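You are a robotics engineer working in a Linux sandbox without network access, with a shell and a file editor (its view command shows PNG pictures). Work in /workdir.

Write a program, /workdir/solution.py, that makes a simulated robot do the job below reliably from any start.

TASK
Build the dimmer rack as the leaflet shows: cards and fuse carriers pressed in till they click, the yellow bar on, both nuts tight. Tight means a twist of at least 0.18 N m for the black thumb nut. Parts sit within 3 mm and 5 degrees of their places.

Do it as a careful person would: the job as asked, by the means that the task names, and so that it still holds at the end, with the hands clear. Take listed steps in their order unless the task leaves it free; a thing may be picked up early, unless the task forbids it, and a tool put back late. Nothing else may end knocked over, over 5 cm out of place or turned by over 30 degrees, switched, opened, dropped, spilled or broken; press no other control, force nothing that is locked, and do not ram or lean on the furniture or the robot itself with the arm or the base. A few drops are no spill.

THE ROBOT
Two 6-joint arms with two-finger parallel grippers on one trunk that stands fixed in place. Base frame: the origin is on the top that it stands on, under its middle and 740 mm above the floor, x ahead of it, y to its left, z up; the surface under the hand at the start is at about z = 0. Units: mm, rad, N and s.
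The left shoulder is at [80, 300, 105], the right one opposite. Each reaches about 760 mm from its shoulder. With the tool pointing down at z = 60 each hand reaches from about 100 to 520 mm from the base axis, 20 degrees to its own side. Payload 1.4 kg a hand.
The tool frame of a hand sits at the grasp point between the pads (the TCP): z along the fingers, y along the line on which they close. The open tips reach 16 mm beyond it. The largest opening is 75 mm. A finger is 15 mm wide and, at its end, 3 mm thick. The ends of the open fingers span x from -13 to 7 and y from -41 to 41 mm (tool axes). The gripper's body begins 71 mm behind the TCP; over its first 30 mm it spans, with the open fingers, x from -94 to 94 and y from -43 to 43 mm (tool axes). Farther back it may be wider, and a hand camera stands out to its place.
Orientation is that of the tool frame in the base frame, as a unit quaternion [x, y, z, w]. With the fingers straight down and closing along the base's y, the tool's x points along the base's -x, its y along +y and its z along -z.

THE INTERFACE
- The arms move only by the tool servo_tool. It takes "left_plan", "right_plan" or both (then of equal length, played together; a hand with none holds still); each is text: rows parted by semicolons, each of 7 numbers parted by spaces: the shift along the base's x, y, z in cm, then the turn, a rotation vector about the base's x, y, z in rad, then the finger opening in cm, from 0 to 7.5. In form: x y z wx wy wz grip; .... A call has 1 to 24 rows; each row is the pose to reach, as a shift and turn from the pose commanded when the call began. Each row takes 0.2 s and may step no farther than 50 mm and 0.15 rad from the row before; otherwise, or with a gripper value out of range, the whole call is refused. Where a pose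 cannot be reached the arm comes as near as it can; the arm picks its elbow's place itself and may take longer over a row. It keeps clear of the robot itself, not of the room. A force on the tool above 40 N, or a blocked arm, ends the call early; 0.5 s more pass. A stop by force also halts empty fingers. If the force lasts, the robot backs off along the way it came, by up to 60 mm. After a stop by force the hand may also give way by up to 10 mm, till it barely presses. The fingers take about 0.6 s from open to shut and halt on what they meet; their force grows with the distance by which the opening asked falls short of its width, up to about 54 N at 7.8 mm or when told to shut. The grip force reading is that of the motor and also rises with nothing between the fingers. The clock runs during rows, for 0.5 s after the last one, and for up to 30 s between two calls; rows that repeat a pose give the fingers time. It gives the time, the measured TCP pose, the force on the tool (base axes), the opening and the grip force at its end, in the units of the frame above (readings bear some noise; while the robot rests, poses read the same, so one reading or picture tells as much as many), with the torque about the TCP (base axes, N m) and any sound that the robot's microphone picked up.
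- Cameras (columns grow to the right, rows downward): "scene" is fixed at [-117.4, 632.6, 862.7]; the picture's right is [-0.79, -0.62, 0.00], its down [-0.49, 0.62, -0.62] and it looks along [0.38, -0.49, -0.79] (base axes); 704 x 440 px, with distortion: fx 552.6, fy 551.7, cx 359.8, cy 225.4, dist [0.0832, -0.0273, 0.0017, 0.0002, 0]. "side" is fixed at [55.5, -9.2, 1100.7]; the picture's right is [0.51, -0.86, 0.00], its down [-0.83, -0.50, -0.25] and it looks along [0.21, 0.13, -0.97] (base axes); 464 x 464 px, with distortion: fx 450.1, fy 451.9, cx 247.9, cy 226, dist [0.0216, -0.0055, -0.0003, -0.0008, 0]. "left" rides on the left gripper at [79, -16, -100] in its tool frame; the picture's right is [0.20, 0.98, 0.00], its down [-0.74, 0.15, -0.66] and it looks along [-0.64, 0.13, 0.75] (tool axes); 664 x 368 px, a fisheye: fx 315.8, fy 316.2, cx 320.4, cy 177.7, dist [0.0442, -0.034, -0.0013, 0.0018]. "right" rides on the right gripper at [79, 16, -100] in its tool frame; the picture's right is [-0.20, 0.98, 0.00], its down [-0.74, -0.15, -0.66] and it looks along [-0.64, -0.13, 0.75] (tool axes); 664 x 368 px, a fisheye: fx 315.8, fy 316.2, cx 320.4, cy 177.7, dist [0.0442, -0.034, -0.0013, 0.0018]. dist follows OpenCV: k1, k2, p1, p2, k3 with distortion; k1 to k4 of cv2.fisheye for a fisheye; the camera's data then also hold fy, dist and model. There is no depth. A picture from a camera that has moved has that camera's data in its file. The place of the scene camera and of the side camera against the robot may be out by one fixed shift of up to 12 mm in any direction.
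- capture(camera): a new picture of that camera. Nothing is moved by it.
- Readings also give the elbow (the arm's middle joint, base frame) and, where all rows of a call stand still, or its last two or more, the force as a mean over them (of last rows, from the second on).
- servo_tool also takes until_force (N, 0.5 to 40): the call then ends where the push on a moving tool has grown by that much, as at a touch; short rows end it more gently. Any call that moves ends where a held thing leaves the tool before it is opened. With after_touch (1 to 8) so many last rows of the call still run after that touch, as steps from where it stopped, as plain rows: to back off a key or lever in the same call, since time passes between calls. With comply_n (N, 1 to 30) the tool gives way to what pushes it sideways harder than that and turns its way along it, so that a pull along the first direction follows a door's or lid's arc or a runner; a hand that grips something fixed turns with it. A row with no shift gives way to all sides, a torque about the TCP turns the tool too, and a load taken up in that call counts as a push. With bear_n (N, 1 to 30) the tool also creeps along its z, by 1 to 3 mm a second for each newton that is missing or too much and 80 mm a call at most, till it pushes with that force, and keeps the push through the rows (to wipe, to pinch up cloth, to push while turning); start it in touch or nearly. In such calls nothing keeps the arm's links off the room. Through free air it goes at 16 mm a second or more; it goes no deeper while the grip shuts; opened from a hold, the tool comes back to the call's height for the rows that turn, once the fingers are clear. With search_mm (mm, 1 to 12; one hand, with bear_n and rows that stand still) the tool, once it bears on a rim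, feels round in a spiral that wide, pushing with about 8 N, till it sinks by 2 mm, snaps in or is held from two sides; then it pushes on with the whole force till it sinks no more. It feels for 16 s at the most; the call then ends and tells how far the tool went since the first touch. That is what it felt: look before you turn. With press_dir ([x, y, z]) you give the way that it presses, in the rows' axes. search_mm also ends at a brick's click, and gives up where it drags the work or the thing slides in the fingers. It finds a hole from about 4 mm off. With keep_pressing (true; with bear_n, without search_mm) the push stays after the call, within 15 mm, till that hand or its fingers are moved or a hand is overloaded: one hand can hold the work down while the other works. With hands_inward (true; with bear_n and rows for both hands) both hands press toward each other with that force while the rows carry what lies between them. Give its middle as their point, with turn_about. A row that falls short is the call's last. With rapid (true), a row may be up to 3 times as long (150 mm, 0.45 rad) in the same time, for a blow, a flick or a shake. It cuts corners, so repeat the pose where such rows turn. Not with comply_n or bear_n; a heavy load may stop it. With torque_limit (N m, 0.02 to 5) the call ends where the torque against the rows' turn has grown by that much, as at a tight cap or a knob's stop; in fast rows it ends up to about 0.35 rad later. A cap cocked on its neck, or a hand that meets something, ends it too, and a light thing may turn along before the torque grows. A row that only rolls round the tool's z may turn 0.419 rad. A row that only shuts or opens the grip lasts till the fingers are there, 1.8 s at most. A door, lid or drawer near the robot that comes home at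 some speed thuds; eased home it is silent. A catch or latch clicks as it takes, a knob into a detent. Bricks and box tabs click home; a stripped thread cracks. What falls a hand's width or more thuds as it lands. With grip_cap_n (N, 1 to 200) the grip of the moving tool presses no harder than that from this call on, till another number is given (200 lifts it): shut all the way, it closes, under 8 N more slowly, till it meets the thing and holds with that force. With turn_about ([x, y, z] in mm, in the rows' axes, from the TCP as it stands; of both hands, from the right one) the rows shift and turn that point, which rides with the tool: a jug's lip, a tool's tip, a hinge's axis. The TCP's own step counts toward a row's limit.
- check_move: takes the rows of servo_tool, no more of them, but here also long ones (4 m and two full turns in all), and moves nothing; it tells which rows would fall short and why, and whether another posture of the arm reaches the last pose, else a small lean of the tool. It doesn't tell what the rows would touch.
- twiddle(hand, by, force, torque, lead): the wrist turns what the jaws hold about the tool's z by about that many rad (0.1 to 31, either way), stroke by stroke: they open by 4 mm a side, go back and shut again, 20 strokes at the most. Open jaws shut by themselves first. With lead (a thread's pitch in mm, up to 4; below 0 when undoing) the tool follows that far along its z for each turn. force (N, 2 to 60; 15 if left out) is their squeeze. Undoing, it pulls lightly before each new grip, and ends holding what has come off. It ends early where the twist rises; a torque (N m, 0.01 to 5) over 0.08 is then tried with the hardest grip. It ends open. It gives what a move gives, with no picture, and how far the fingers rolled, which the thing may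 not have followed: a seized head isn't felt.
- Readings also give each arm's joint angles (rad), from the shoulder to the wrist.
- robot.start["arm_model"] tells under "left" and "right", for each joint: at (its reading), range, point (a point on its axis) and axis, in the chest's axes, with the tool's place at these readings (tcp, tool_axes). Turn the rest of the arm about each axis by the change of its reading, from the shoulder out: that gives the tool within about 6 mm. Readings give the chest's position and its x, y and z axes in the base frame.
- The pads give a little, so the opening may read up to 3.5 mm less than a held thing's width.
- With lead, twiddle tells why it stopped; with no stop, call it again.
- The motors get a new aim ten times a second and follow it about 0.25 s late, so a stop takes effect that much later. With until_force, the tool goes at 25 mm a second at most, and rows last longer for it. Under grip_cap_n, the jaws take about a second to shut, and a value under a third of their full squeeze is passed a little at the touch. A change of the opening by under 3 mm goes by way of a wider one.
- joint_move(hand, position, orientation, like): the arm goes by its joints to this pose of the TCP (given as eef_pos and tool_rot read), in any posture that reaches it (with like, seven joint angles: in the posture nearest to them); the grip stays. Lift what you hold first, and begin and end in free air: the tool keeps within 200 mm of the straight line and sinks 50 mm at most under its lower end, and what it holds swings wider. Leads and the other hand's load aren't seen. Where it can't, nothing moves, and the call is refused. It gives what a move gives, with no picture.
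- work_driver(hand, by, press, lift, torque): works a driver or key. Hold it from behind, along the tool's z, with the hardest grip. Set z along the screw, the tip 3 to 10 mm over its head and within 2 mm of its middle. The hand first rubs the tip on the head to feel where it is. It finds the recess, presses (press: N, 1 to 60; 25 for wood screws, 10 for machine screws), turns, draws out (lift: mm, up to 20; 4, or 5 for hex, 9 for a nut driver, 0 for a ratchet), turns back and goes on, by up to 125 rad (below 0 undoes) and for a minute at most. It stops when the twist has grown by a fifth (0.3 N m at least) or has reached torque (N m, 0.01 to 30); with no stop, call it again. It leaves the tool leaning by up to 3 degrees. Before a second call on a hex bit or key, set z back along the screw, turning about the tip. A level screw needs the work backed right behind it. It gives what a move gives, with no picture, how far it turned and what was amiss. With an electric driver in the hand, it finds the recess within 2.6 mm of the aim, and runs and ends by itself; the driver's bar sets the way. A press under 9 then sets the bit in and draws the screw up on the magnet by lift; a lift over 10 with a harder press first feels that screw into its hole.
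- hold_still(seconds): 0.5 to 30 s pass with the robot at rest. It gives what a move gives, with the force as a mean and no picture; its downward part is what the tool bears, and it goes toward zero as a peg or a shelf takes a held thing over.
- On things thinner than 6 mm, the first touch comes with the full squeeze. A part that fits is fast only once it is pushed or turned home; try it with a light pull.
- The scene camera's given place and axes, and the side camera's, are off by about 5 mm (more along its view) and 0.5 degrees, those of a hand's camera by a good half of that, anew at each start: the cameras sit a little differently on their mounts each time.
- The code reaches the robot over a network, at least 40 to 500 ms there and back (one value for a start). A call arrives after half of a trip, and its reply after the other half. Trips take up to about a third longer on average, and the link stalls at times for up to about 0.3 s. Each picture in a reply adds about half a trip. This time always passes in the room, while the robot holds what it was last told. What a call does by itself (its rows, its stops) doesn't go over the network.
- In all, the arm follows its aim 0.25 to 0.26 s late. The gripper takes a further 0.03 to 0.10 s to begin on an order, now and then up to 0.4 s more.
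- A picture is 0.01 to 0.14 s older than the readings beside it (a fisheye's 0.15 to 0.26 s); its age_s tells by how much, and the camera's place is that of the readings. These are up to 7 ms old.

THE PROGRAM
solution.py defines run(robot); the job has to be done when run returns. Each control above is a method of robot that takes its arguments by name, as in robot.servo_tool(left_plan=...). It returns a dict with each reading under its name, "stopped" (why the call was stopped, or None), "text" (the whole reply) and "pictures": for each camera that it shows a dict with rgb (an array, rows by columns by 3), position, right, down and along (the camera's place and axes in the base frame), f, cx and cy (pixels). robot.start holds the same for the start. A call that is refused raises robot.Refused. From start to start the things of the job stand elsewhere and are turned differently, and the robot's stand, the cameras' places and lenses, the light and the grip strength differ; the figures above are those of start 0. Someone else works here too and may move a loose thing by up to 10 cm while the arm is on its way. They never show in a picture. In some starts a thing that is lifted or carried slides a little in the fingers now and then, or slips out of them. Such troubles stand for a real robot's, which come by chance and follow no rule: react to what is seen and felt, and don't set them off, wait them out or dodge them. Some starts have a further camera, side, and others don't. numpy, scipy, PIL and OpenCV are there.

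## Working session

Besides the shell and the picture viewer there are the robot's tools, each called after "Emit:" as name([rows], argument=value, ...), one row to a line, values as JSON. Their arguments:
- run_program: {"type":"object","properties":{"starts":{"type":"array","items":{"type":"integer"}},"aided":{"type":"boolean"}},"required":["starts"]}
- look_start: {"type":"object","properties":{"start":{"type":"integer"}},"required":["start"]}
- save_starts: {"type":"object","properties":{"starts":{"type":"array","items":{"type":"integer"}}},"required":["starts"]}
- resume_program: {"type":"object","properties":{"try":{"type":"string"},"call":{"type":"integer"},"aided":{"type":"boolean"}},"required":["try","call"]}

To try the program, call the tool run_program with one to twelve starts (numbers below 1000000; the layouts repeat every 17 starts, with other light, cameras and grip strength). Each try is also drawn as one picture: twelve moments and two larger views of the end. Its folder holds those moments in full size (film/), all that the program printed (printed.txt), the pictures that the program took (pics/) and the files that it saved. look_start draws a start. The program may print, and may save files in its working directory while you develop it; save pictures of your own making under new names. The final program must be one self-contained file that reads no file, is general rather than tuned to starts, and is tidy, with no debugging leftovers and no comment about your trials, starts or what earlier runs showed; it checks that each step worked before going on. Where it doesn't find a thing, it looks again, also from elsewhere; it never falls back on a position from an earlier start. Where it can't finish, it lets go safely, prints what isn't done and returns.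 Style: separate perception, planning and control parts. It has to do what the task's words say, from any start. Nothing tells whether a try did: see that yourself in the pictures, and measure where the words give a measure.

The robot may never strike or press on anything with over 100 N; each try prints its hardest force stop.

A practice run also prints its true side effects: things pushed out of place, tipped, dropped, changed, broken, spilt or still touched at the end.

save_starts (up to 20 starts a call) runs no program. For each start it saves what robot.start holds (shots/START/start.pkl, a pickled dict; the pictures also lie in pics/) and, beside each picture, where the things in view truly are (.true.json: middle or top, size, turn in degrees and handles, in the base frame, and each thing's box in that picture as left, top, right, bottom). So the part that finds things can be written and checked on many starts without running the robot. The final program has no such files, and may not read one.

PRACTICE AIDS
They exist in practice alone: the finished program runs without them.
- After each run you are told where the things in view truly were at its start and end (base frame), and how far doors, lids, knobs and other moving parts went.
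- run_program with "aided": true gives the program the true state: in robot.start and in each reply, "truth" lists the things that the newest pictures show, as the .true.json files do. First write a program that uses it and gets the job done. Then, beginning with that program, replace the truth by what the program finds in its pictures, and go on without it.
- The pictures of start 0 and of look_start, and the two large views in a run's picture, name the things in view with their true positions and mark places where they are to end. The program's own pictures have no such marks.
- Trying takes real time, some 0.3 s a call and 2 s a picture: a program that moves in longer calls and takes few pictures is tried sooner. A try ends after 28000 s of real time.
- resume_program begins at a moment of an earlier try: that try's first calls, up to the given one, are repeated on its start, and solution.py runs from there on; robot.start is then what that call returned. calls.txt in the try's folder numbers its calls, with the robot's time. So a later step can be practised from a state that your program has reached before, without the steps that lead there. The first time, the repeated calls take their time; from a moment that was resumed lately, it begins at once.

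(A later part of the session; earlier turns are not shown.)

```bash
cd /workdir; ls; ls src dev dev/old; wc -l src/*.py
```

```text
dev
pics
runs
shots
solution.py
src
start0
tmp
dev:
allfind.sh
ba.py
build.py
dry.py
ex1.py
ex2.py
ex3.py
ex4.py
ex5.py
ex6.py
exlib.py
explore_common.py
fake.py
findtest.py
fits.py
gauge.py
geo.py
geofit.py
hooks.py
kfit.py
layouts.py
lg.sh
load.py
mos.py
mosaic.py
names.py
old
partdata.py
plot.py
point.py
relocate.py
replay.py
sheet.py
sumrun.sh
train.py
x_nut.py
x_self.py

dev/old:
solution_024.py
src_0017
src_020
src_022
src_022b
src_024
src_027
src_mid22

src:
a_base.py
b_shapes.py
c_view.py
d_calib.py
d_find.py
e_scene.py
f_plan.py
f_plan2.py
g_control.py
h_job.py
i_handle.py
j_fit.py
k_job.py
   172 src/a_base.py
   249 src/b_shapes.py
   268 src/c_view.py
   162 src/d_calib.py
   218 src/d_find.py
   190 src/e_scene.py
   178 src/f_plan.py
   363 src/f_plan2.py
   155 src/g_control.py
   196 src/h_job.py
   171 src/i_handle.py
   214 src/j_fit.py
   136 src/k_job.py
  2672 total
```

```bash
cd /workdir; cat src/e_scene.py
```

```text
# =====================================================================================
# Perception, part 4: the scene as it is believed to be, and looking at it
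# =====================================================================================

BOARD_GUESS = (360.0, 0.0, 0.0)
BENCH_LOW, BENCH_HIGH = np.array([-340.0, -570.0, 6.0]), np.array([215.0, 560.0, 130.0])


def hold_information(hold, slide, twist):
    """How firmly a held part's pose is known, if it may have slid and twisted so much between the pads."""
    to_tool = shift(z=-PAD_Z) @ hold
    lever = np.array([six(to_tool @ small(1e-3 * row) @ inv(to_tool)) for row in np.eye(6)]).T / 1e-3
    return lever.T @ np.diag(np.array([slide, 0.7, slide, 0.02, twist, 0.02]) ** -2.0) @ lever


class Part:
    """A part, its pose, how firmly that is known (as an information matrix), and how far it has got."""

    def __init__(self, kind, T, information):
        self.kind, self.body, self.T, self.information = kind, SHAPES[kind], T, information
        self.place, self.bad_grips, self.drags, self.misses = None, [], 0, 0
        self.unsure = self.clicked = self.fast = self.stuck = self.set_aside = False

    @property
    def doubted(self):
        """Whether taking it up has failed so often that it may be something else."""
        return self.misses >= 4


class Scene:
    """The arms, the parts found so far, and room that is kept clear because it hasn't been seen yet."""

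    def __init__(self, robot):
        self.rng, self.arms, self.parts = np.random.default_rng(0), {}, []
        self.models = {hand: ArmModel(hand, shift(*-np.array(BOARD_GUESS))) for hand in HANDS}
        for hand in HANDS:
            self.arms[hand] = Arm(robot, hand, self.models[hand], self.arms)
        self.lens = {hand: Lens(robot.start["pictures"][hand]) for hand in HANDS}
        self.white, self.leaflet, self.unseen, self.masks = {}, [], [], {}

    def holder(self, part):
        return next((arm for arm in self.arms.values() if arm.load is part), None)

    def pose_of(self, part):
        arm = self.holder(part)
        return arm.tool @ arm.hold if arm else part.T

    def middle_of(self, part):
        return apply(self.pose_of(part), part.body.middle)

    def lying(self):
        """The parts that are neither held nor in a place."""
        return [part for part in self.parts if not part.place and not self.holder(part)]

    def loose(self, without=()):
        """The leaflet and the parts, as bodies with poses."""
        return self.leaflet + [(part.body, self.pose_of(part)) for part in self.parts if part not in without]

    def things(self, without=()):
        """All but the arms."""
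        return FLOOR + [(STAND, self.models["left"].base)] + self.loose(without)

    def obstacles(self, hand):
        """All that an arm is known to be able to run into."""
        other = self.arms[other_hand(hand)]
        return self.things([self.arms[hand].load]) + other.model.things(other.q, other.gap)

    def missing(self):
        kinds = [part.kind for part in self.parts if not part.doubted]
        return {kind: max(count - kinds.count(kind), 0) for kind, count in KIT.items()}

    def free_cells(self, hand, gap):
        """How far each cell of a camera's picture is from its border and from its own gripper (0 to 1)."""
        key = (hand, round(gap / 3))
        if key not in self.masks:
            lens, mount = self.lens[hand], self.models[hand].mount
            depth = cast(gripper_things(ORIGIN, gap), mount[:3, 3], lens.cell_rays.reshape(-1, 3) @ mount[:3, :3].T)[0]
            room = ndimage.distance_transform_edt(np.isinf(depth).reshape(lens.cell_used.shape) & lens.cell_used)
            self.masks[key] = np.clip((room - 3) / 16, 0, 1)
        return self.masks[key]

    def snap(self, hand):
        """A new view, placed by the arm's model alone."""
        rgb = np.array(self.arms[hand].picture()["rgb"], np.uint8)
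        view = View(rgb, self.lens[hand], hand, {h: (arm.q, arm.gap) for h, arm in self.arms.items()})
        view.white = self.white.get(hand)
        place_view(view, self.models)
        return view

    def look(self, hand):
        """A new view, checked against the fixture; the arm's model learns from it."""
        view, model = self.snap(hand), self.models[hand]
        share = sight_fixture(view, self.loose(), (8, 5, 3, 2) if len(model.sightings) < 8 else (5, 3, 2))
        if view.sighting:
            log('      look', hand, 'share %.2f' % share, 'off', six(inv(view.camera) @ view.sighting[0]) * [1, 1, 1, 57, 57, 57])  # DEV
            model.sightings.append(sighting_row(view))
            model.refit()
            place_view(view, self.models)
        return view

    def calibrate(self, views):
        """Finds the fixture and first models of the arms from a few views. Tells whether it has."""
        def set_white():
            for hand in HANDS:
                self.white[hand] = board_white([v for v in views if v.hand == hand])
            for view in views:
                view.white = self.white[view.hand]

        set_white()
        search_fixture(views, self.models, self.rng)
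        for reaches in ((14, 9, 5, 3), (6, 4, 3, 2)):
            for view in views:
                view.sighting = None
                place_view(view, self.models)
            set_white()
            shares = [sight_fixture(view, [], reaches) for view in views]
            for hand, model in self.models.items():
                model.sightings = [sighting_row(v) for v in views if v.hand == hand and v.sighting]
                if model.sightings:
                    model.refit()
        for view in views:
            place_view(view, self.models)
        return np.median(shares) > 0.4 and min(len(model.sightings) for model in self.models.values()) >= 2

    def find_missing(self, views, low=BENCH_LOW, high=BENCH_HIGH):
        """Adds the missing parts that the views show within a box."""
        for view in views:
            place_view(view, self.models)
        clues = [Evidence(view, FLOOR) for view in views]
        self.leaflet = self.leaflet or [(LEAFLET, find_leaflet(clues, self.rng))]
        for guess in find_parts(clues, self.missing(), self.loose(), np.maximum(low, BENCH_LOW),
                                np.minimum(high, BENCH_HIGH), self.rng):
            self.parts.append(Part(guess.kind, guess.T, guess.information))
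            log('   found', guess.kind, self.middle_of(self.parts[-1]), 'tilt %.0f gain %.2f share %.2f' % (np.degrees(np.arccos(guess.T[2, 2])), guess.gain, guess.share))  # DEV

    def rivals(self, part, clues, others, mm):
        """Guesses for a part that has been moved a little, or has slid in the hand."""
        T, middle, arm = self.pose_of(part), part.body.middle, self.holder(part)
        if arm:
            poses = slid_poses(part.kind, T, arm.tool @ shift(z=PAD_Z), max(mm, 0.7), clues, self.rng)
            return [Guess(part.kind, P, clues, others, loosened(hold_information(inv(arm.tool) @ P, 3.0, 0.1),
                                                                spring_at(middle, mm, 0.01))) for P in poses]
        steps = np.r_[np.zeros((1, 6)), self.rng.normal(0, 1, (200, 6)) * np.repeat([4, 0.15], 3)]
        poses = search_poses(part.kind, T @ shift(*middle) @ small(steps) @ shift(*-middle), clues, self.rng)
        return [Guess(part.kind, P, clues, others, rest=T if gap_between(P, T)[1] < 0.3 else P) for P in poses]

    def locate(self, part, views, mm=0.7, rad=0.012):
        """Measures a part anew; it is thought to have stayed put within so much.
        Gives False if the views should show it and don't."""
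        T, others, middle, arm = self.pose_of(part), self.loose([part]), part.body.middle, self.holder(part)
        clues = [Evidence(view, FLOOR + others) for view in views]
        if support(part.kind, T[None], clues)[1, 0] < 30:
            log('      hidden', part.kind)  # DEV
            return True
        first = Guess(part.kind, T, clues, others, loosened(part.information, spring_at(middle, mm, rad)),
                      reaches=(9, 6, 4, 2.5, 2)[mm < 2.5:])
        log('      locate', part.kind, 'gain %.2f share %.2f cells %d' % (first.gain, first.share, first.cells), 'by', about(middle) @ six(inv(T) @ first.T) * [1, 1, 1, 57, 57, 57])  # DEV
        rivals = [] if first.sound and first.share > 0.7 else self.rivals(part, clues, others, mm)
        if part.kind in ROUND and not arm:
            poses = lookalikes(part.kind, first.T)[:1 if first.share > 0.8 else None]
            rivals += [Guess(part.kind, P, clues, others) for P in poses]
        guess = max([first] + [rival for rival in rivals if rival.sound or rival.T[:3, 2] @ T[:3, 2] > 0.95],
                    key=lambda guess: guess.merit + 0.2 * abs(guess.merit) * (guess is first))
        guess is first or log('      again ', part.kind, 'gain %.2f share %.2f cells %d' % (guess.gain, guess.share, guess.cells), 'by', about(middle) @ six(inv(T) @ guess.T) * [1, 1, 1, 57, 57, 57])  # DEV
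        part.unsure = not guess.likely
        if part.unsure:
            return False
        if part.kind in ROUND:
            guess.T = pose(frame(guess.T[:3, 2], T[:3, 1]), guess.T[:3, 3])
        part.T, part.information = guess.T, guess.information
        if arm:
            arm.hold = inv(arm.tool) @ guess.T
        return True

    def strays(self, view, point):
        """The parts lying near a point that a view doesn't show as it should."""
        near = [part for part in self.lying() if np.linalg.norm(self.middle_of(part) - point) < 130]
        weighed = [support(part.kind, part.T[None], [Evidence(view, FLOOR + self.loose([part]))])[:, 0]
                   for part in near]
        log('      strays', [(part.kind, round(gain / (cells + 10), 2), round(cells)) for part, (gain, cells) in zip(near, weighed)])  # DEV
        return [part for part, (gain, cells) in zip(near, weighed) if cells > 100 and gain < 0.6 * cells]

    def lying_on(self, part):
        """The parts that would be lifted with this one."""
        points, eye = apply(part.T, SKINS[part.kind][1].points), self.middle_of(part) + 3000 * EZ
        span = np.linalg.norm(points - eye, axis=1)
        return [other for other in self.lying() if other is not part
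                and (cast([(other.body, other.T)], eye, unit(points - eye))[0] < span - 1).sum() > 5]
```

```bash
cd /workdir; cat src/h_job.py
```

```text
# =====================================================================================
# The job, part 1: getting about and looking
# =====================================================================================


def slab(top):
    return [(Body([box((-330, 420), (-700, 700), (-10, top), ANY, traced=False)]), ORIGIN)]


def bench_points(x, y, step):
    points = np.array([(a, b, 15.0) for a in np.arange(*x, step) for b in np.arange(*y, step)])
    return points[FIXTURE.distance(points + 25 * EZ) > 5]


class Looker:
    """Moves the arms through free air and keeps the scene up to date."""

    def __init__(self, robot):
        self.scene = Scene(robot)
        self.arms, self.rng = self.scene.arms, self.scene.rng

    def balls(self, arm):
        balls = gripper_balls(arm.hand, round(max(arm.gap, arm.opening)))
        return np.r_[balls, load_balls(arm.load.kind, arm.hold)] if arm.load else balls

    def path(self, arm, goal):
        """A free way to some joint readings, or None. If the arm was stopped on its last way, a wider one."""
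        obstacles = self.scene.obstacles(arm.hand) + self.scene.unseen
        for margin in (WIDE_MARGIN, TRAVEL_MARGIN)[not arm.wary:]:
            path = plan_path(arm.model, arm.aimed_q, goal, self.balls(arm), obstacles, self.rng, margin)
            if path is not None:
                return path
        return None

    def drive(self, arm, path):
        """Takes an arm along a way. If it is stopped there, it goes back a little."""
        if path is None:
            raise Trouble("there is no free way for the %s arm" % arm.hand)
        arm.wary = arm.follow(path[1:], 0.7 if arm.load else 1.0, rest=2, dwell=0.7)
        if arm.wary:
            spot, line = arm.tool[:3, 3], np.concatenate([joint_line(a, b) for a, b in zip(path, path[1:])])
            arm.follow(line[joint_distance(arm.q, line).argmin()::-1][:8], 0.5)
            raise Trouble("the %s arm was stopped on its way" % arm.hand, spot)

    def set_opening(self, arm, opening):
        """Opens or shuts empty fingers before a way. If they have no room for that, the arm is drawn back first."""
        if abs(opening - arm.opening) > 5:
            gaps = np.linspace(max(opening, arm.opening), min(opening, arm.opening), 4)
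            swept = np.concatenate([gripper_balls(arm.hand, round(gap)) for gap in gaps])
            if arm_clearance(arm.model, arm.aimed_q[None], swept, self.scene.obstacles(arm.hand))[0] < 5:
                log('      no room to open', arm.hand, arm.opening, opening)  # DEV
                self.park(arm)
            arm.grip(opening)
        arm.opening = opening

    def travel(self, arm, goal, opening=None):
        """Takes an arm to joint readings; the other one makes way if it has to and can."""
        other = self.arms[other_hand(arm.hand)]
        if gap_between(arm.aim, arm.read)[0] > 6 and np.linalg.norm(arm.force) < 3.5:
            arm.aim = arm.read
        if opening is not None:
            self.set_opening(arm, opening)
        room = arm_clearance(arm.model, goal[None], self.balls(arm), other.model.things(other.q, other.gap), 50.0)[0]
        path = self.path(arm, goal) if other.load or room > 45 else None
        if path is None and not other.load:
            self.park(other)
            path = self.path(arm, goal)
        self.drive(arm, path)

    def travel_to(self, arm, tool, opening=None):
        self.travel(arm, arm.model.joints(tool)[0], opening)

    def park(self, arm):
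        if np.abs(arm.aimed_q - REST).max() > 0.1:
            self.drive(arm, self.path(arm, REST))

    def free_arms(self):
        return [arm for arm in self.arms.values() if not arm.load]

    def view_options(self, arm, sight):
        scene = self.scene
        obstacles = scene.obstacles(arm.hand)
        return plan_views(arm.model, arm.q, sight, scene.lens[arm.hand], scene.free_cells(arm.hand, FULL_OPENING),
                          gripper_balls(arm.hand, FULL_OPENING), obstacles + scene.unseen, obstacles, self.rng)

    def note(self, sight, view):
        sight.note(view.camera, view.lens, self.scene.free_cells(view.hand, view.stances[view.hand][1]),
                   self.scene.things() + view.robot_parts[3:])

    def gather(self, sight, count, arms, take=None):
        """Takes so many views of a sight, each from where it adds most."""
        views = []
        for _ in range(count):
            options = sorted(((gain, arm.hand, q) for arm in arms for gain, q in self.view_options(arm, sight)[:3]),
                             key=lambda option: -option[0])
            for _, hand, q in options[:3]:
                try:
                    self.travel(self.arms[hand], q, FULL_OPENING)
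                except Trouble:
                    continue
                views.append((take or self.scene.look)(hand))
                self.note(sight, views[-1])
                break
        return views

    def survey(self):
        """Finds the fixture from high up, then the parts from nearer by."""
        scene, views = self.scene, []
        for arm in self.arms.values():
            arm.follow([REST])
        scene.unseen = slab(175) + [(Body([box((170, 900), (-700, 700), (0, 300), ANY, traced=False),
                                          box((-900, 900), (-900, -470), (0, 900), ANY, traced=False)]), ORIGIN)]
        for _ in range(3):
            for arm, side in zip(self.arms.values(), (1, -1)):
                sight = Sight(bench_points((-170, 171), (-250, 451), 40.0) * (1, side, 1), 380.0)
                views += self.gather(sight, 3, [arm], scene.snap)
                self.park(arm)
            if scene.calibrate(views):
                break
        else:
            raise Trouble("the kitting board isn't to be seen")
        scene.unseen = slab(125) + [(LEAFLET, shift(265, y)) for y in (-110, 90)]
        sight = Sight(bench_points((-300, 201), (-540, 521), 30.0), 300.0)
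        for view in views:
            self.note(sight, view)
        for arm in self.arms.values():
            views += self.gather(sight, 6, [arm])
            self.park(arm)
            sight_fingers([view for view in views if view.hand == arm.hand], arm.model)
            arm.model.refit()
        scene.find_missing(views)
        scene.unseen = []

    def search(self, kind, near=None):
        """Looks for missing parts till one of a kind is found: near a place first, then all over the bench.
        If there is none, the doubted parts must be real."""
        scene, arms = self.scene, self.free_arms()
        scene.unseen, wanted = slab(125), scene.missing()[kind]
        boxes = [(BENCH_LOW, BENCH_HIGH, 8)] * 2
        if near is not None:
            boxes.insert(0, (near - (150, 150, 400), near + (150, 150, 400), 4))
        try:
            for low, high, count in boxes:
                low, high = np.maximum(low, BENCH_LOW), np.minimum(high, BENCH_HIGH)
                sight = Sight(bench_points((low[0], high[0]), (low[1], high[1]), 30.0), 280.0)
                scene.find_missing(self.gather(sight, count, arms), low, high)
                if scene.missing()[kind] < wanted:
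                    return
        finally:
            scene.unseen = []
        for part in scene.parts:
            part.misses = 0
        raise Trouble("a %s is nowhere to be seen" % kind)

    def look_round(self, parts, count):
        """Views of some parts from several sides."""
        scene = self.scene
        skins = [apply(scene.pose_of(part), SKINS[part.kind][0].points) for part in parts]
        scene.unseen = slab(125)
        views = self.gather(Sight(np.concatenate([skin[::len(skin) // 20 + 1] for skin in skins]), 240.0),
                            count, self.free_arms())
        scene.unseen = []
        return views

    def review(self, point):
        """Looks at the parts around a point again, and searches for those that are gone."""
        scene = self.scene
        parts = [part for part in scene.parts if not part.place
                 and np.linalg.norm((scene.middle_of(part) - point)[:2]) < 140]
        views = self.look_round(parts, 3) if parts else []
        gone = [part for part in parts if not scene.locate(part, views, 3.0, 0.1) and not scene.holder(part)]
        scene.parts = [part for part in scene.parts if part not in gone]
        for part in gone:
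            if scene.missing()[part.kind]:
                self.search(part.kind, scene.middle_of(part))

    def watch(self, arm, place):
        """Takes a view with the free hand of what the working hand's camera sees least well:
        the lower end of the held part and the fixture around its place."""
        scene, helper = self.scene, self.arms[other_hand(arm.hand)]
        skin, T = SKINS[arm.load.kind][0], scene.pose_of(arm.load)
        low = np.flatnonzero((skin.points[:, 2] < 40) & (abs(skin.normals[:, 2]) < 0.5))[::3]
        away = np.linalg.norm(FIXTURE.edge - apply(place.T, place.rim * EZ), axis=1)
        around = self.rng.choice(np.argsort(away)[:400], len(low) // 2 + 1)
        sight = Sight(np.r_[apply(T, skin.points[low]), FIXTURE.edge[around]], 200.0,
                      np.r_[skin.normals[low] @ T[:3, :3].T, unit(FIXTURE.sides[around].sum(axis=1))])
        sight.note(arm.tool @ arm.model.mount, scene.lens[arm.hand], scene.free_cells(arm.hand, arm.gap), [])
        scene.unseen = [(body, moved(B, -drop * EZ)) for body, B in arm.model.things(arm.q, arm.gap)
                        for drop in (place.leeway.rise / 2, place.leeway.rise)]
        views = self.gather(sight, 1, [helper])
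        if not views:
            self.park(helper)
        scene.unseen = []
        return [view for view in views if view.sighting]
```

```bash
cd /workdir; cat src/d_find.py; cat src/i_handle.py
```

```text
# =====================================================================================
# Perception, part 3: finding the loose parts in several views at once
# =====================================================================================

# The colour that gives each kind away, and where on the part it lies.
MARKS = {"control card": (GREEN, (6, 0, 84)), "power card": (RED, (6, 0, 84)), "triac card": (BLUE, (6, 0, 84)),
         "bar": (YELLOW, (0, 0, 7)), "fuse carrier": (BLACK, (0, 0, 31)), "nut": (BLACK, (0, 0, 9))}
SKINS = {kind: [Skin(body, step * (1.0 if body.radius > 30 else 0.4)) for step in (14.0, 6.0)]
         for kind, body in SHAPES.items()}
FLOOR = [(FIXTURE, ORIGIN), (ROOM, ORIGIN)]


def above_floor(points):
    on_board = (abs(points[..., 0]) < 148) & (abs(points[..., 1]) < 378)
    return points[..., 2] - BOARD_TOP * on_board


def find_leaflet(clues, rng):
    """The pose of the leaflet on its stand behind the board, by its white page against the mat."""
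    page = Skin(LEAFLET, 16.0, lambda points, normals, areas: (normals[:, 0] < -0.5) & (points[:, 2] < 90))
    page.colours[:] = BOARD

    def placement(states):
        return pose(axis_turn(2, states[:, 2]), np.c_[states[:, :2], np.zeros(len(states))])

    def score(states):
        return sum(clue.weigh(page, inv(clue.view.camera) @ placement(states))[0] for clue in clues)

    guesses = np.array([(x, y, 0.0) for x in range(250, 331, 20) for y in range(-200, 201, 25)])
    rounds = [(3, 20, 1.0), (1, 40, 0.7), (1, 40, 0.5), (1, 40, 0.3)]
    return placement(evolve(score, guesses, np.add, np.array([10, 15, 0.05]), rounds, rng)[0])[0]


def shown_best(clues, point, count):
    """The views that have a point nearest and in plain sight."""
    around = point + np.r_[np.eye(3), -np.eye(3)[:2], [(0, 0, 0)]] * 12.0
    marks = []
    for clue in clues:
        cell, span = clue.cells(*apply(inv(clue.view.camera), around).T)
        marks.append(((span < clue.depth.ravel()[cell] + 4) / np.maximum(span, 200) ** 2).sum())
    return [clues[k] for k in np.argsort(marks)[::-1][:count] if marks[k] > 0]


def support(kind, poses, clues, fine=1):
    """How much better the views are explained with such a part at each of the poses, and over how many cells."""
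    weighed = [clue.weigh(SKINS[kind][fine], inv(clue.view.camera) @ poses) for clue in clues]
    return np.sum(weighed, axis=0) if clues else np.zeros((2, len(poses)))


def seeds(clues, colour, low, high, tried):
    """The places within a box at which most views show a colour that nothing known explains."""
    step = 6.0 if colour == BLACK else 8.0
    grid = np.float32(np.stack(np.meshgrid(*map(np.arange, low, high, [step] * 3), indexing="ij"), axis=-1))
    points, total, weights = grid.reshape(-1, 3), 0.0, 1.0
    for clue in clues:
        to_camera = np.float32(inv(clue.view.camera))
        cell, span = clue.cells(*(to_camera[:3, :3] @ points.T + to_camera[:3, 3:]))
        weight = (span < clue.depth.ravel()[cell] + 4) * np.minimum(350 / span, 1) ** 2
        gain = np.maximum(clue.gain(cell, colour), clue.gain(cell, ORANGE) if colour == BLACK else -1.5)
        total, weights = total + weight * np.maximum(gain, -1.5), weights + weight
    in_rack = (abs(points[:, 0] - SLOT_X) < 56) & (abs(points[:, 1]) < 120) & (points[:, 2] < GUIDE_TOP - 10)
    total = ndimage.uniform_filter((total / weights * ~in_rack).reshape(grid.shape[:3]), 2)
    peaks = np.flatnonzero((total == ndimage.maximum_filter(total, 5)) & (total > 0.25))
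    return [point for point in points[peaks[np.argsort(-total.ravel()[peaks])]] - step / 2
            if all(np.linalg.norm(point - old) > 10 for old in tried)]


def starts_at(kind, seed, rng):
    """All ways in which a part might lie with its mark at a place."""
    mark = np.array(MARKS[kind][1], float)
    if kind == "bar":
        turns = axis_turn(2, np.arange(60) * math.pi / 60)[:, None] @ axis_turn(1, np.arange(2) * math.pi / 2)
        return (pose(turns.reshape(-1, 1, 3, 3), seed)
                @ pose(p=np.outer(np.arange(-100, 101, 25), EY) - mark)).reshape(-1, 4, 4)
    turns = Rotation.random(1500 if kind in CARDS else 150, rng).as_matrix()
    poses = pose(np.r_[turns, axis_turn(2, np.arange(12) * math.pi / 6)], seed) @ shift(*-mark)
    return poses[np.argsort(abs(above_floor(apply(poses, SHAPES[kind].corners)).min(axis=1) - 2))[:700]]


def unlike(kind, poses, count):
    """The first few poses that differ clearly from all before them."""
    axes = poses[:, :3, 2:3] if kind in ROUND else poses[:, :3, :3]
    kept = []
    for k in range(len(poses)):
        if len(kept) < count and all((axes[k] * axes[j]).sum(axis=0).min() < 0.93 for j in kept):
            kept.append(k)
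    return poses[kept]


def search_poses(kind, starts, clues, rng, resting=True):
    """A few unlike poses, near those given, that explain the views well."""
    body, mark = SHAPES[kind], np.array(MARKS[kind][1], float)
    probes, size = body.corners[ConvexHull(body.corners).vertices], np.ptp(body.corners, axis=0)

    def score(poses, fine=0):
        height = above_floor(apply(poses, probes)).min(axis=1) * resting
        gain, cells = support(kind, poses, clues, fine)
        return gain - cells * (0.1 * np.maximum(-height - 1.5, 0) + 0.05 * np.clip(height - 1.5, 0, 3))

    def vary(poses, steps):
        pivot = mark + rng.uniform(0, 1.3) * (body.middle - mark)
        return poses @ shift(*pivot) @ small(steps) @ shift(*-pivot)

    spread = np.r_[2.5 + 0.04 * size, np.minimum(20 / np.maximum(np.roll(size, 1), np.roll(size, 2)), 0.3)]
    poses = unlike(kind, evolve(score, starts, vary, spread, [(40, 10, 1.0)], rng)[0], 14)
    poses = evolve(score, poses, vary, spread, [(14, 16, 0.9), (10, 20, 0.7), (7, 24, 0.6), (7, 24, 0.4)], rng)[0]
    return evolve(lambda poses: score(poses, 1), unlike(kind, poses, 3), vary, spread,
                  [(3, 16, 0.4), (3, 16, 0.3), (3, 16, 0.2), (2, 20, 0.15)], rng)[0]


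def slid_poses(kind, T, pads, across, clues, rng):
    """A few unlike poses into which a held part may have slid or turned between the pads, and that explain
    the views well. Across the pads it may be out by so much."""
    spread, tied = np.array([4, across, 4, 0.02, 0.12, 0.02]), [1, 3, 5]

    def poses(states):
        return pads @ small(states) @ inv(pads) @ T

    def score(states):
        gain, cells = support(kind, poses(states), clues)
        return gain - 0.04 * cells * ((states / spread)[:, tied] ** 2).sum(axis=1)

    starts = rng.normal(0, 1, (300, 6)) * spread
    starts[120:, 4] = rng.uniform(-math.pi, math.pi, 180)
    rounds = [(24, 12, 0.8), (16, 16, 0.5), (12, 16, 0.3), (12, 16, 0.15)]
    return unlike(kind, poses(evolve(score, starts, np.add, spread, rounds, rng)[0]), 3)


def lookalikes(kind, T):
    """Poses in which a round part looks much as it does at the given one: turned end for end about its grip,
    and resting there on either end or on its side."""
    mark = np.array(MARKS[kind][1], float)
    sideways = axis_turn(2, np.arange(12) * math.pi / 6) @ axis_turn(0, math.pi / 2)
    resting = pose(np.r_[axis_turn(0, np.array([0, math.pi])), sideways], apply(T, mark)) @ shift(*-mark)
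    resting = moved(resting, -np.outer(above_floor(apply(resting, SHAPES[kind].corners)).min(axis=1), EZ))
    return np.r_[[T @ shift(*mark) @ spin(EX, math.pi) @ shift(*-mark)], resting]


def guesses_at(kind, seed, clues, others, rng):
    if not clues:
        return []
    poses = search_poses(kind, starts_at(kind, seed, rng), clues, rng)
    if kind in ROUND:
        poses = np.r_[poses, lookalikes(kind, poses[0])[:None if kind == "nut" else 2]]
    if kind == "bar":
        # Its ends are alike: it is read the way round that needs the least turn to its place.
        poses = poses @ spin(EZ, math.pi * (poses[:, 1, 1] < 0))
    return [Guess(kind, T, clues, others) for T in poses]


class Guess:
    """A part as some views suggest it: fitted to their edges, and rated by these and by their colours."""

    def __init__(self, kind, T, clues, others, spring=None, rest=None, reaches=(6, 4, 2.5, 2)):
        self.kind, self.body, self.clues = kind, SHAPES[kind], clues
        spring = spring_at(self.body.middle, 4.0, 0.15) if spring is None else spring
        self.T, self.share, information = fit_pose(
            self.body, T, [clue.view for clue in clues[:5]], FLOOR + others, reaches, spring, rest)
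        self.information = information + spring
        self.weigh()

    def weigh(self):
        gain, self.cells = support(self.kind, self.T[None], self.clues)[:, 0]
        self.gain = gain / (self.cells + 10)
        self.merit = (self.gain + 0.3) * self.share ** 1.5 * self.cells ** 0.25

    @property
    def sound(self):
        """Whether it is good enough to be believed on its own."""
        return self.gain > 0.7 and self.share > (0.63 if self.kind in ROUND else 0.55)

    @property
    def likely(self):
        """Whether it is good enough to be believed where such a part is expected."""
        return self.gain > 0.4 and self.share > 0.35 or self.gain > -0.1 and self.share > 0.6


def only_printed(guess, things):
    """Whether a guess is one of the pictures on the leaflet."""
    middle = apply(guess.T, guess.body.middle)
    return any(body.distance(apply(inv(T), middle)) < 12 for body, T in things if body is LEAFLET)


def find_parts(clues, wanted, known, low, high, rng):
    """Finds as many parts of each kind as are wanted within a box, the plainest first."""
    found, wanted, others = [], dict(wanted), list(known)
    for clue in clues:
        clue.explain(known)
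    for kinds in (CARDS + ("bar",), ("fuse carrier", "nut")):
        tried = []
        for _ in range(3):
            guesses = []
            for colour in sorted({MARKS[kind][0] for kind in kinds if wanted.get(kind)}):
                rivals = [kind for kind in kinds if MARKS[kind][0] == colour]
                top = np.minimum(high, (high[0], high[1], 70 if colour == BLACK else 130))
                count = sum(wanted.get(kind, 0) for kind in rivals) + 2
                for seed in seeds(clues, colour, low, top, tried if colour == BLACK else [])[:count]:
                    tried.append(seed)
                    guesses += [guess for kind in rivals
                                for guess in guesses_at(kind, seed, shown_best(clues, seed, 7), others, rng)]
            DEBUG.append([(g.kind, apply(g.T, g.body.middle).round(), round(np.degrees(np.arccos(g.T[2, 2]))), round(g.gain, 2), round(g.share, 2), round(g.cells), round(g.merit, 1)) for g in guesses])  # DEV
            while guesses:
                best = max(guesses, key=lambda guess: guess.merit * guess.sound)
                guesses = [guess for guess in guesses if guess is not best and guess.sound]
                if best.sound and wanted.get(best.kind) and not only_printed(best, known):
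                    found.append(best)
                    wanted[best.kind] -= 1
                    others.append((best.body, best.T))
                    for clue in clues:
                        clue.explain(others)
                    for guess in guesses:
                        guess.weigh()
            if not any(wanted.get(kind) for kind in kinds):
                break
    return found
DEBUG = []  # DEV


# =====================================================================================
# The job, part 2: handling the parts
# =====================================================================================


DRAG_FORCE = 5.0


def squared(kind, hold, grip):
    """A part's pose in the hand once the pads have centred and aligned it."""
    line = hold[:3, :3] @ unit(grip[:3, 1] * (1, 1, 0) if kind in ROUND else np.round(grip[:3, 1]))
    middle = apply(hold, apply(grip, PAD_Z * EZ))
    return shift(*middle * (1, 0, 1)) @ pose(rot(np.cross(line, EY))) @ shift(*-middle) @ hold


def gap_suits(gap, width, extra=0.0):
    return max(width - 4.5, EMPTY_GAP) < gap < width + 2.5 + extra


class Handler(Looker):
    """Picks parts up, passes them from hand to hand, lays them down and drags them."""

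    def route_for(self, part, place, aside=False):
        """The best route for a part to a place, or only aside; None if there is none. If need be, a lying part is
        taken up with little room, and a held one is let go a little above the bench."""
        scene, arm, grips = self.scene, self.scene.holder(part), GRIPS[part.kind].shunning(part.bad_grips)
        obstacles, routes, picks = scene.things([part]), [], None
        if arm:
            grips = grips.plus(inv(arm.hold), *arm.held_by)
            starts = {hand: np.full(len(grips.T), np.inf) for hand in HANDS}
            starts[arm.hand][-1] = 0.0
        for leeway, drop in ((None, 0), (None, 3), (None, 10)) if arm else ((ROOMY, 0), (CRAMPED, 0)):
            if leeway:
                picks = Picks(scene.models, part, obstacles, leeway)
                starts = {hand: picks.costs[hand] + (leeway is CRAMPED) for hand in HANDS}
            route = plan_route(scene.models, grips, starts, place, obstacles, self.rng, aside, drop)
            if route:
                route.part, route.place, route.picks = part, place, picks
                routes.append(route)
                if route.cost < DEAD_END:
                    break
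        return min(routes, key=lambda route: route.cost, default=None)

    def recheck(self, arm, part):
        """Makes sure with a hand's camera that a part and its neighbours are about where they are thought to be."""
        scene = self.scene
        before, planned, view = scene.pose_of(part), scene.middle_of(part), scene.look(arm.hand)
        mm, rad, limit = (3.0, 0.04, 10.0) if scene.holder(part) else (1.0, 0.02, 6.0)
        if (not scene.locate(part, [view], mm, rad) or np.linalg.norm(scene.middle_of(part) - planned) > limit
                or gap_between(before, scene.pose_of(part))[1] > 0.3):
            raise Trouble("the %s isn't where it was" % part.kind, planned)
        for other in [] if scene.holder(part) else scene.strays(view, planned):
            if other is not part and not scene.locate(other, [view], 3.0, 0.1):
                raise Trouble("the %s isn't where it was" % other.kind, scene.middle_of(other))

    def approach(self, arm, part, G, opening, back):
        """Brings the open fingers round a part that lies about or that the other hand holds.
        Tells whether they have got there."""
        try:
            self.travel_to(arm, self.scene.pose_of(part) @ G @ backed(back), opening)
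        except Trouble:
            part.bad_grips.append(G)
            raise
        self.recheck(arm, part)
        tool = self.scene.pose_of(part) @ G
        arm.line(tool @ backed(REACH + 6), 80.0, until_force=12)
        arm.settle(tool @ backed(REACH + 6), 1.5)
        if arm.line(tool, 25.0, until_force=12):
            return False
        arm.settle(tool, 1.0)
        return gap_between(arm.tool, tool)[0] < 5

    def take(self, arm, part, tool, grips, grip, leeway=ROOMY):
        scene, width, giver = self.scene, grips.width[grip], self.scene.holder(part)
        G = inv(scene.pose_of(part)) @ tool
        arrived = self.approach(arm, part, G, width + leeway.play, leeway.back)
        hold = squared(part.kind, inv(arm.tool) @ scene.pose_of(part), G)
        if arrived:
            arm.grip(0.0)
        log('      gripped', part.kind, 'width', width, 'gap', arm.gap, 'off', six(inv(scene.pose_of(part) @ G) @ arm.tool) * [1, 1, 1, 57, 57, 57])  # DEV
        if not arrived or not gap_suits(arm.gap, width, 15 * gap_between(inv(hold), G)[1]):
            part.bad_grips.append(G)
            arm.grip(max(width + leeway.play, arm.gap + 8 * arrived))
            arm.line(arm.tool @ backed(leeway.back), 60.0)
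            raise Trouble("the fingers didn't get the %s" % part.kind, scene.middle_of(part))
        if giver:
            giver.load = None
        arm.load, arm.hold, arm.held_by = part, hold, (width, grips.fits[grip])
        part.stuck, part.clicked, part.misses = False, False, 0
        if giver:
            self.draw_back(giver, ROOMY)
        else:
            arm.line(moved(arm.aimed_tool, leeway.rise * EZ), 50.0)
        self.check_hold(arm)

    def pick(self, route):
        route.part.misses += 1
        self.take(self.arms[route.hand], route.part, route.picks.tool_for(route.hand, route.grip),
                  route.grips, route.grip, route.picks.leeway)

    def check_hold(self, arm, views=None, slide=1.5, twist=0.05):
        """Measures how the part sits between the pads."""
        part = arm.load
        if not gap_suits(arm.gap, arm.held_by[0]):
            arm.held_by = (round(arm.gap), False)
        part.information = hold_information(arm.hold, slide, twist)
        if not (self.scene.locate(part, views or [self.scene.look(arm.hand)], 0.2, 0.003)
                or self.scene.locate(part, self.look_round([part], 2), slide, twist)):
            raise Trouble("the %s doesn't sit in the hand as it did" % part.kind, self.scene.middle_of(part))

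    def draw_back(self, arm, leeway):
        arm.grip(arm.held_by[0] + leeway.play)
        arm.line(arm.aimed_tool @ backed(leeway.back), 60.0)

    def let_go(self, arm, leeway):
        part = arm.load
        part.T, arm.load = self.scene.pose_of(part), None
        self.draw_back(arm, leeway)

    def carry(self, arm, tool, look=lambda: None):
        """Takes a held part to where it is with the tool at a pose, and makes sure that it hasn't slid far."""
        hold = arm.hold
        self.travel_to(arm, tool)
        self.check_hold(arm, look(), 3.0, 0.1)
        distance, angle = gap_between(inv(hold), inv(arm.hold))
        if distance > 5 or angle > 0.12:
            raise Trouble("the %s has slid in the fingers" % arm.load.kind)

    def pass_over(self, route):
        giver, taker = self.arms[route.hand], self.arms[other_hand(route.hand)]
        G = route.grips.T[route.grip] @ inv(route.tool) @ route.take_tool
        self.carry(giver, route.tool)
        self.take(taker, route.part, self.scene.pose_of(route.part) @ G, route.grips, route.take)

    def lay(self, route):
        arm, part = self.arms[route.hand], route.part
        T = route.tool @ arm.hold
        (self.travel_to if part.unsure else self.carry)(arm, moved(route.tool, LIFT * EZ))
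        arm.line(moved(T, 6 * EZ) @ inv(arm.hold), 60.0, until_force=8)
        arm.settle(moved(T, 6 * EZ) @ inv(arm.hold), 1.5)
        arm.line(moved(T, -0.5 * EZ) @ inv(arm.hold), 15.0, until_force=8)
        self.let_go(arm, ROOMY)
        part.set_aside = True
        if not self.scene.locate(part, [self.scene.look(arm.hand)], 2.0, 0.05):
            raise Trouble("the %s hasn't stayed where it was laid" % part.kind, self.scene.middle_of(part))

    def touch(self, arm, part, tool):
        """Sets the shut fingertips on a part."""
        before = self.scene.middle_of(part)
        self.travel_to(arm, moved(tool, TOUCH_RISE * EZ), 0.0)
        self.recheck(arm, part)
        tool = moved(tool, self.scene.middle_of(part) - before)
        arm.line(moved(tool, 5 * EZ), 40.0, until_force=10)
        arm.settle(moved(tool, 5 * EZ))
        arm.line(moved(tool, -2 * EZ), 15.0)

    def drag(self, part, hand, tool, slide):
        """Slides a part along the bench under the fingertips."""
        arm = self.arms[hand]
        part.drags += 1
        self.touch(arm, part, tool)
        arm.push(DRAG_FORCE)
        start = arm.tool[:3, 3]
        arm.line(moved(arm.aimed_tool, slide), 20.0)
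        log('      dragged', arm.tool[:3, 3] - start, slide, 'F', arm.force, true_near(arm))  # DEV
        arm.push(0.0)
        part.T = moved(part.T, (arm.tool[:3, 3] - start) * (1, 1, 0))
        arm.line(moved(arm.aimed_tool, TOUCH_RISE * EZ), 40.0)
        self.review(self.scene.middle_of(part))
```

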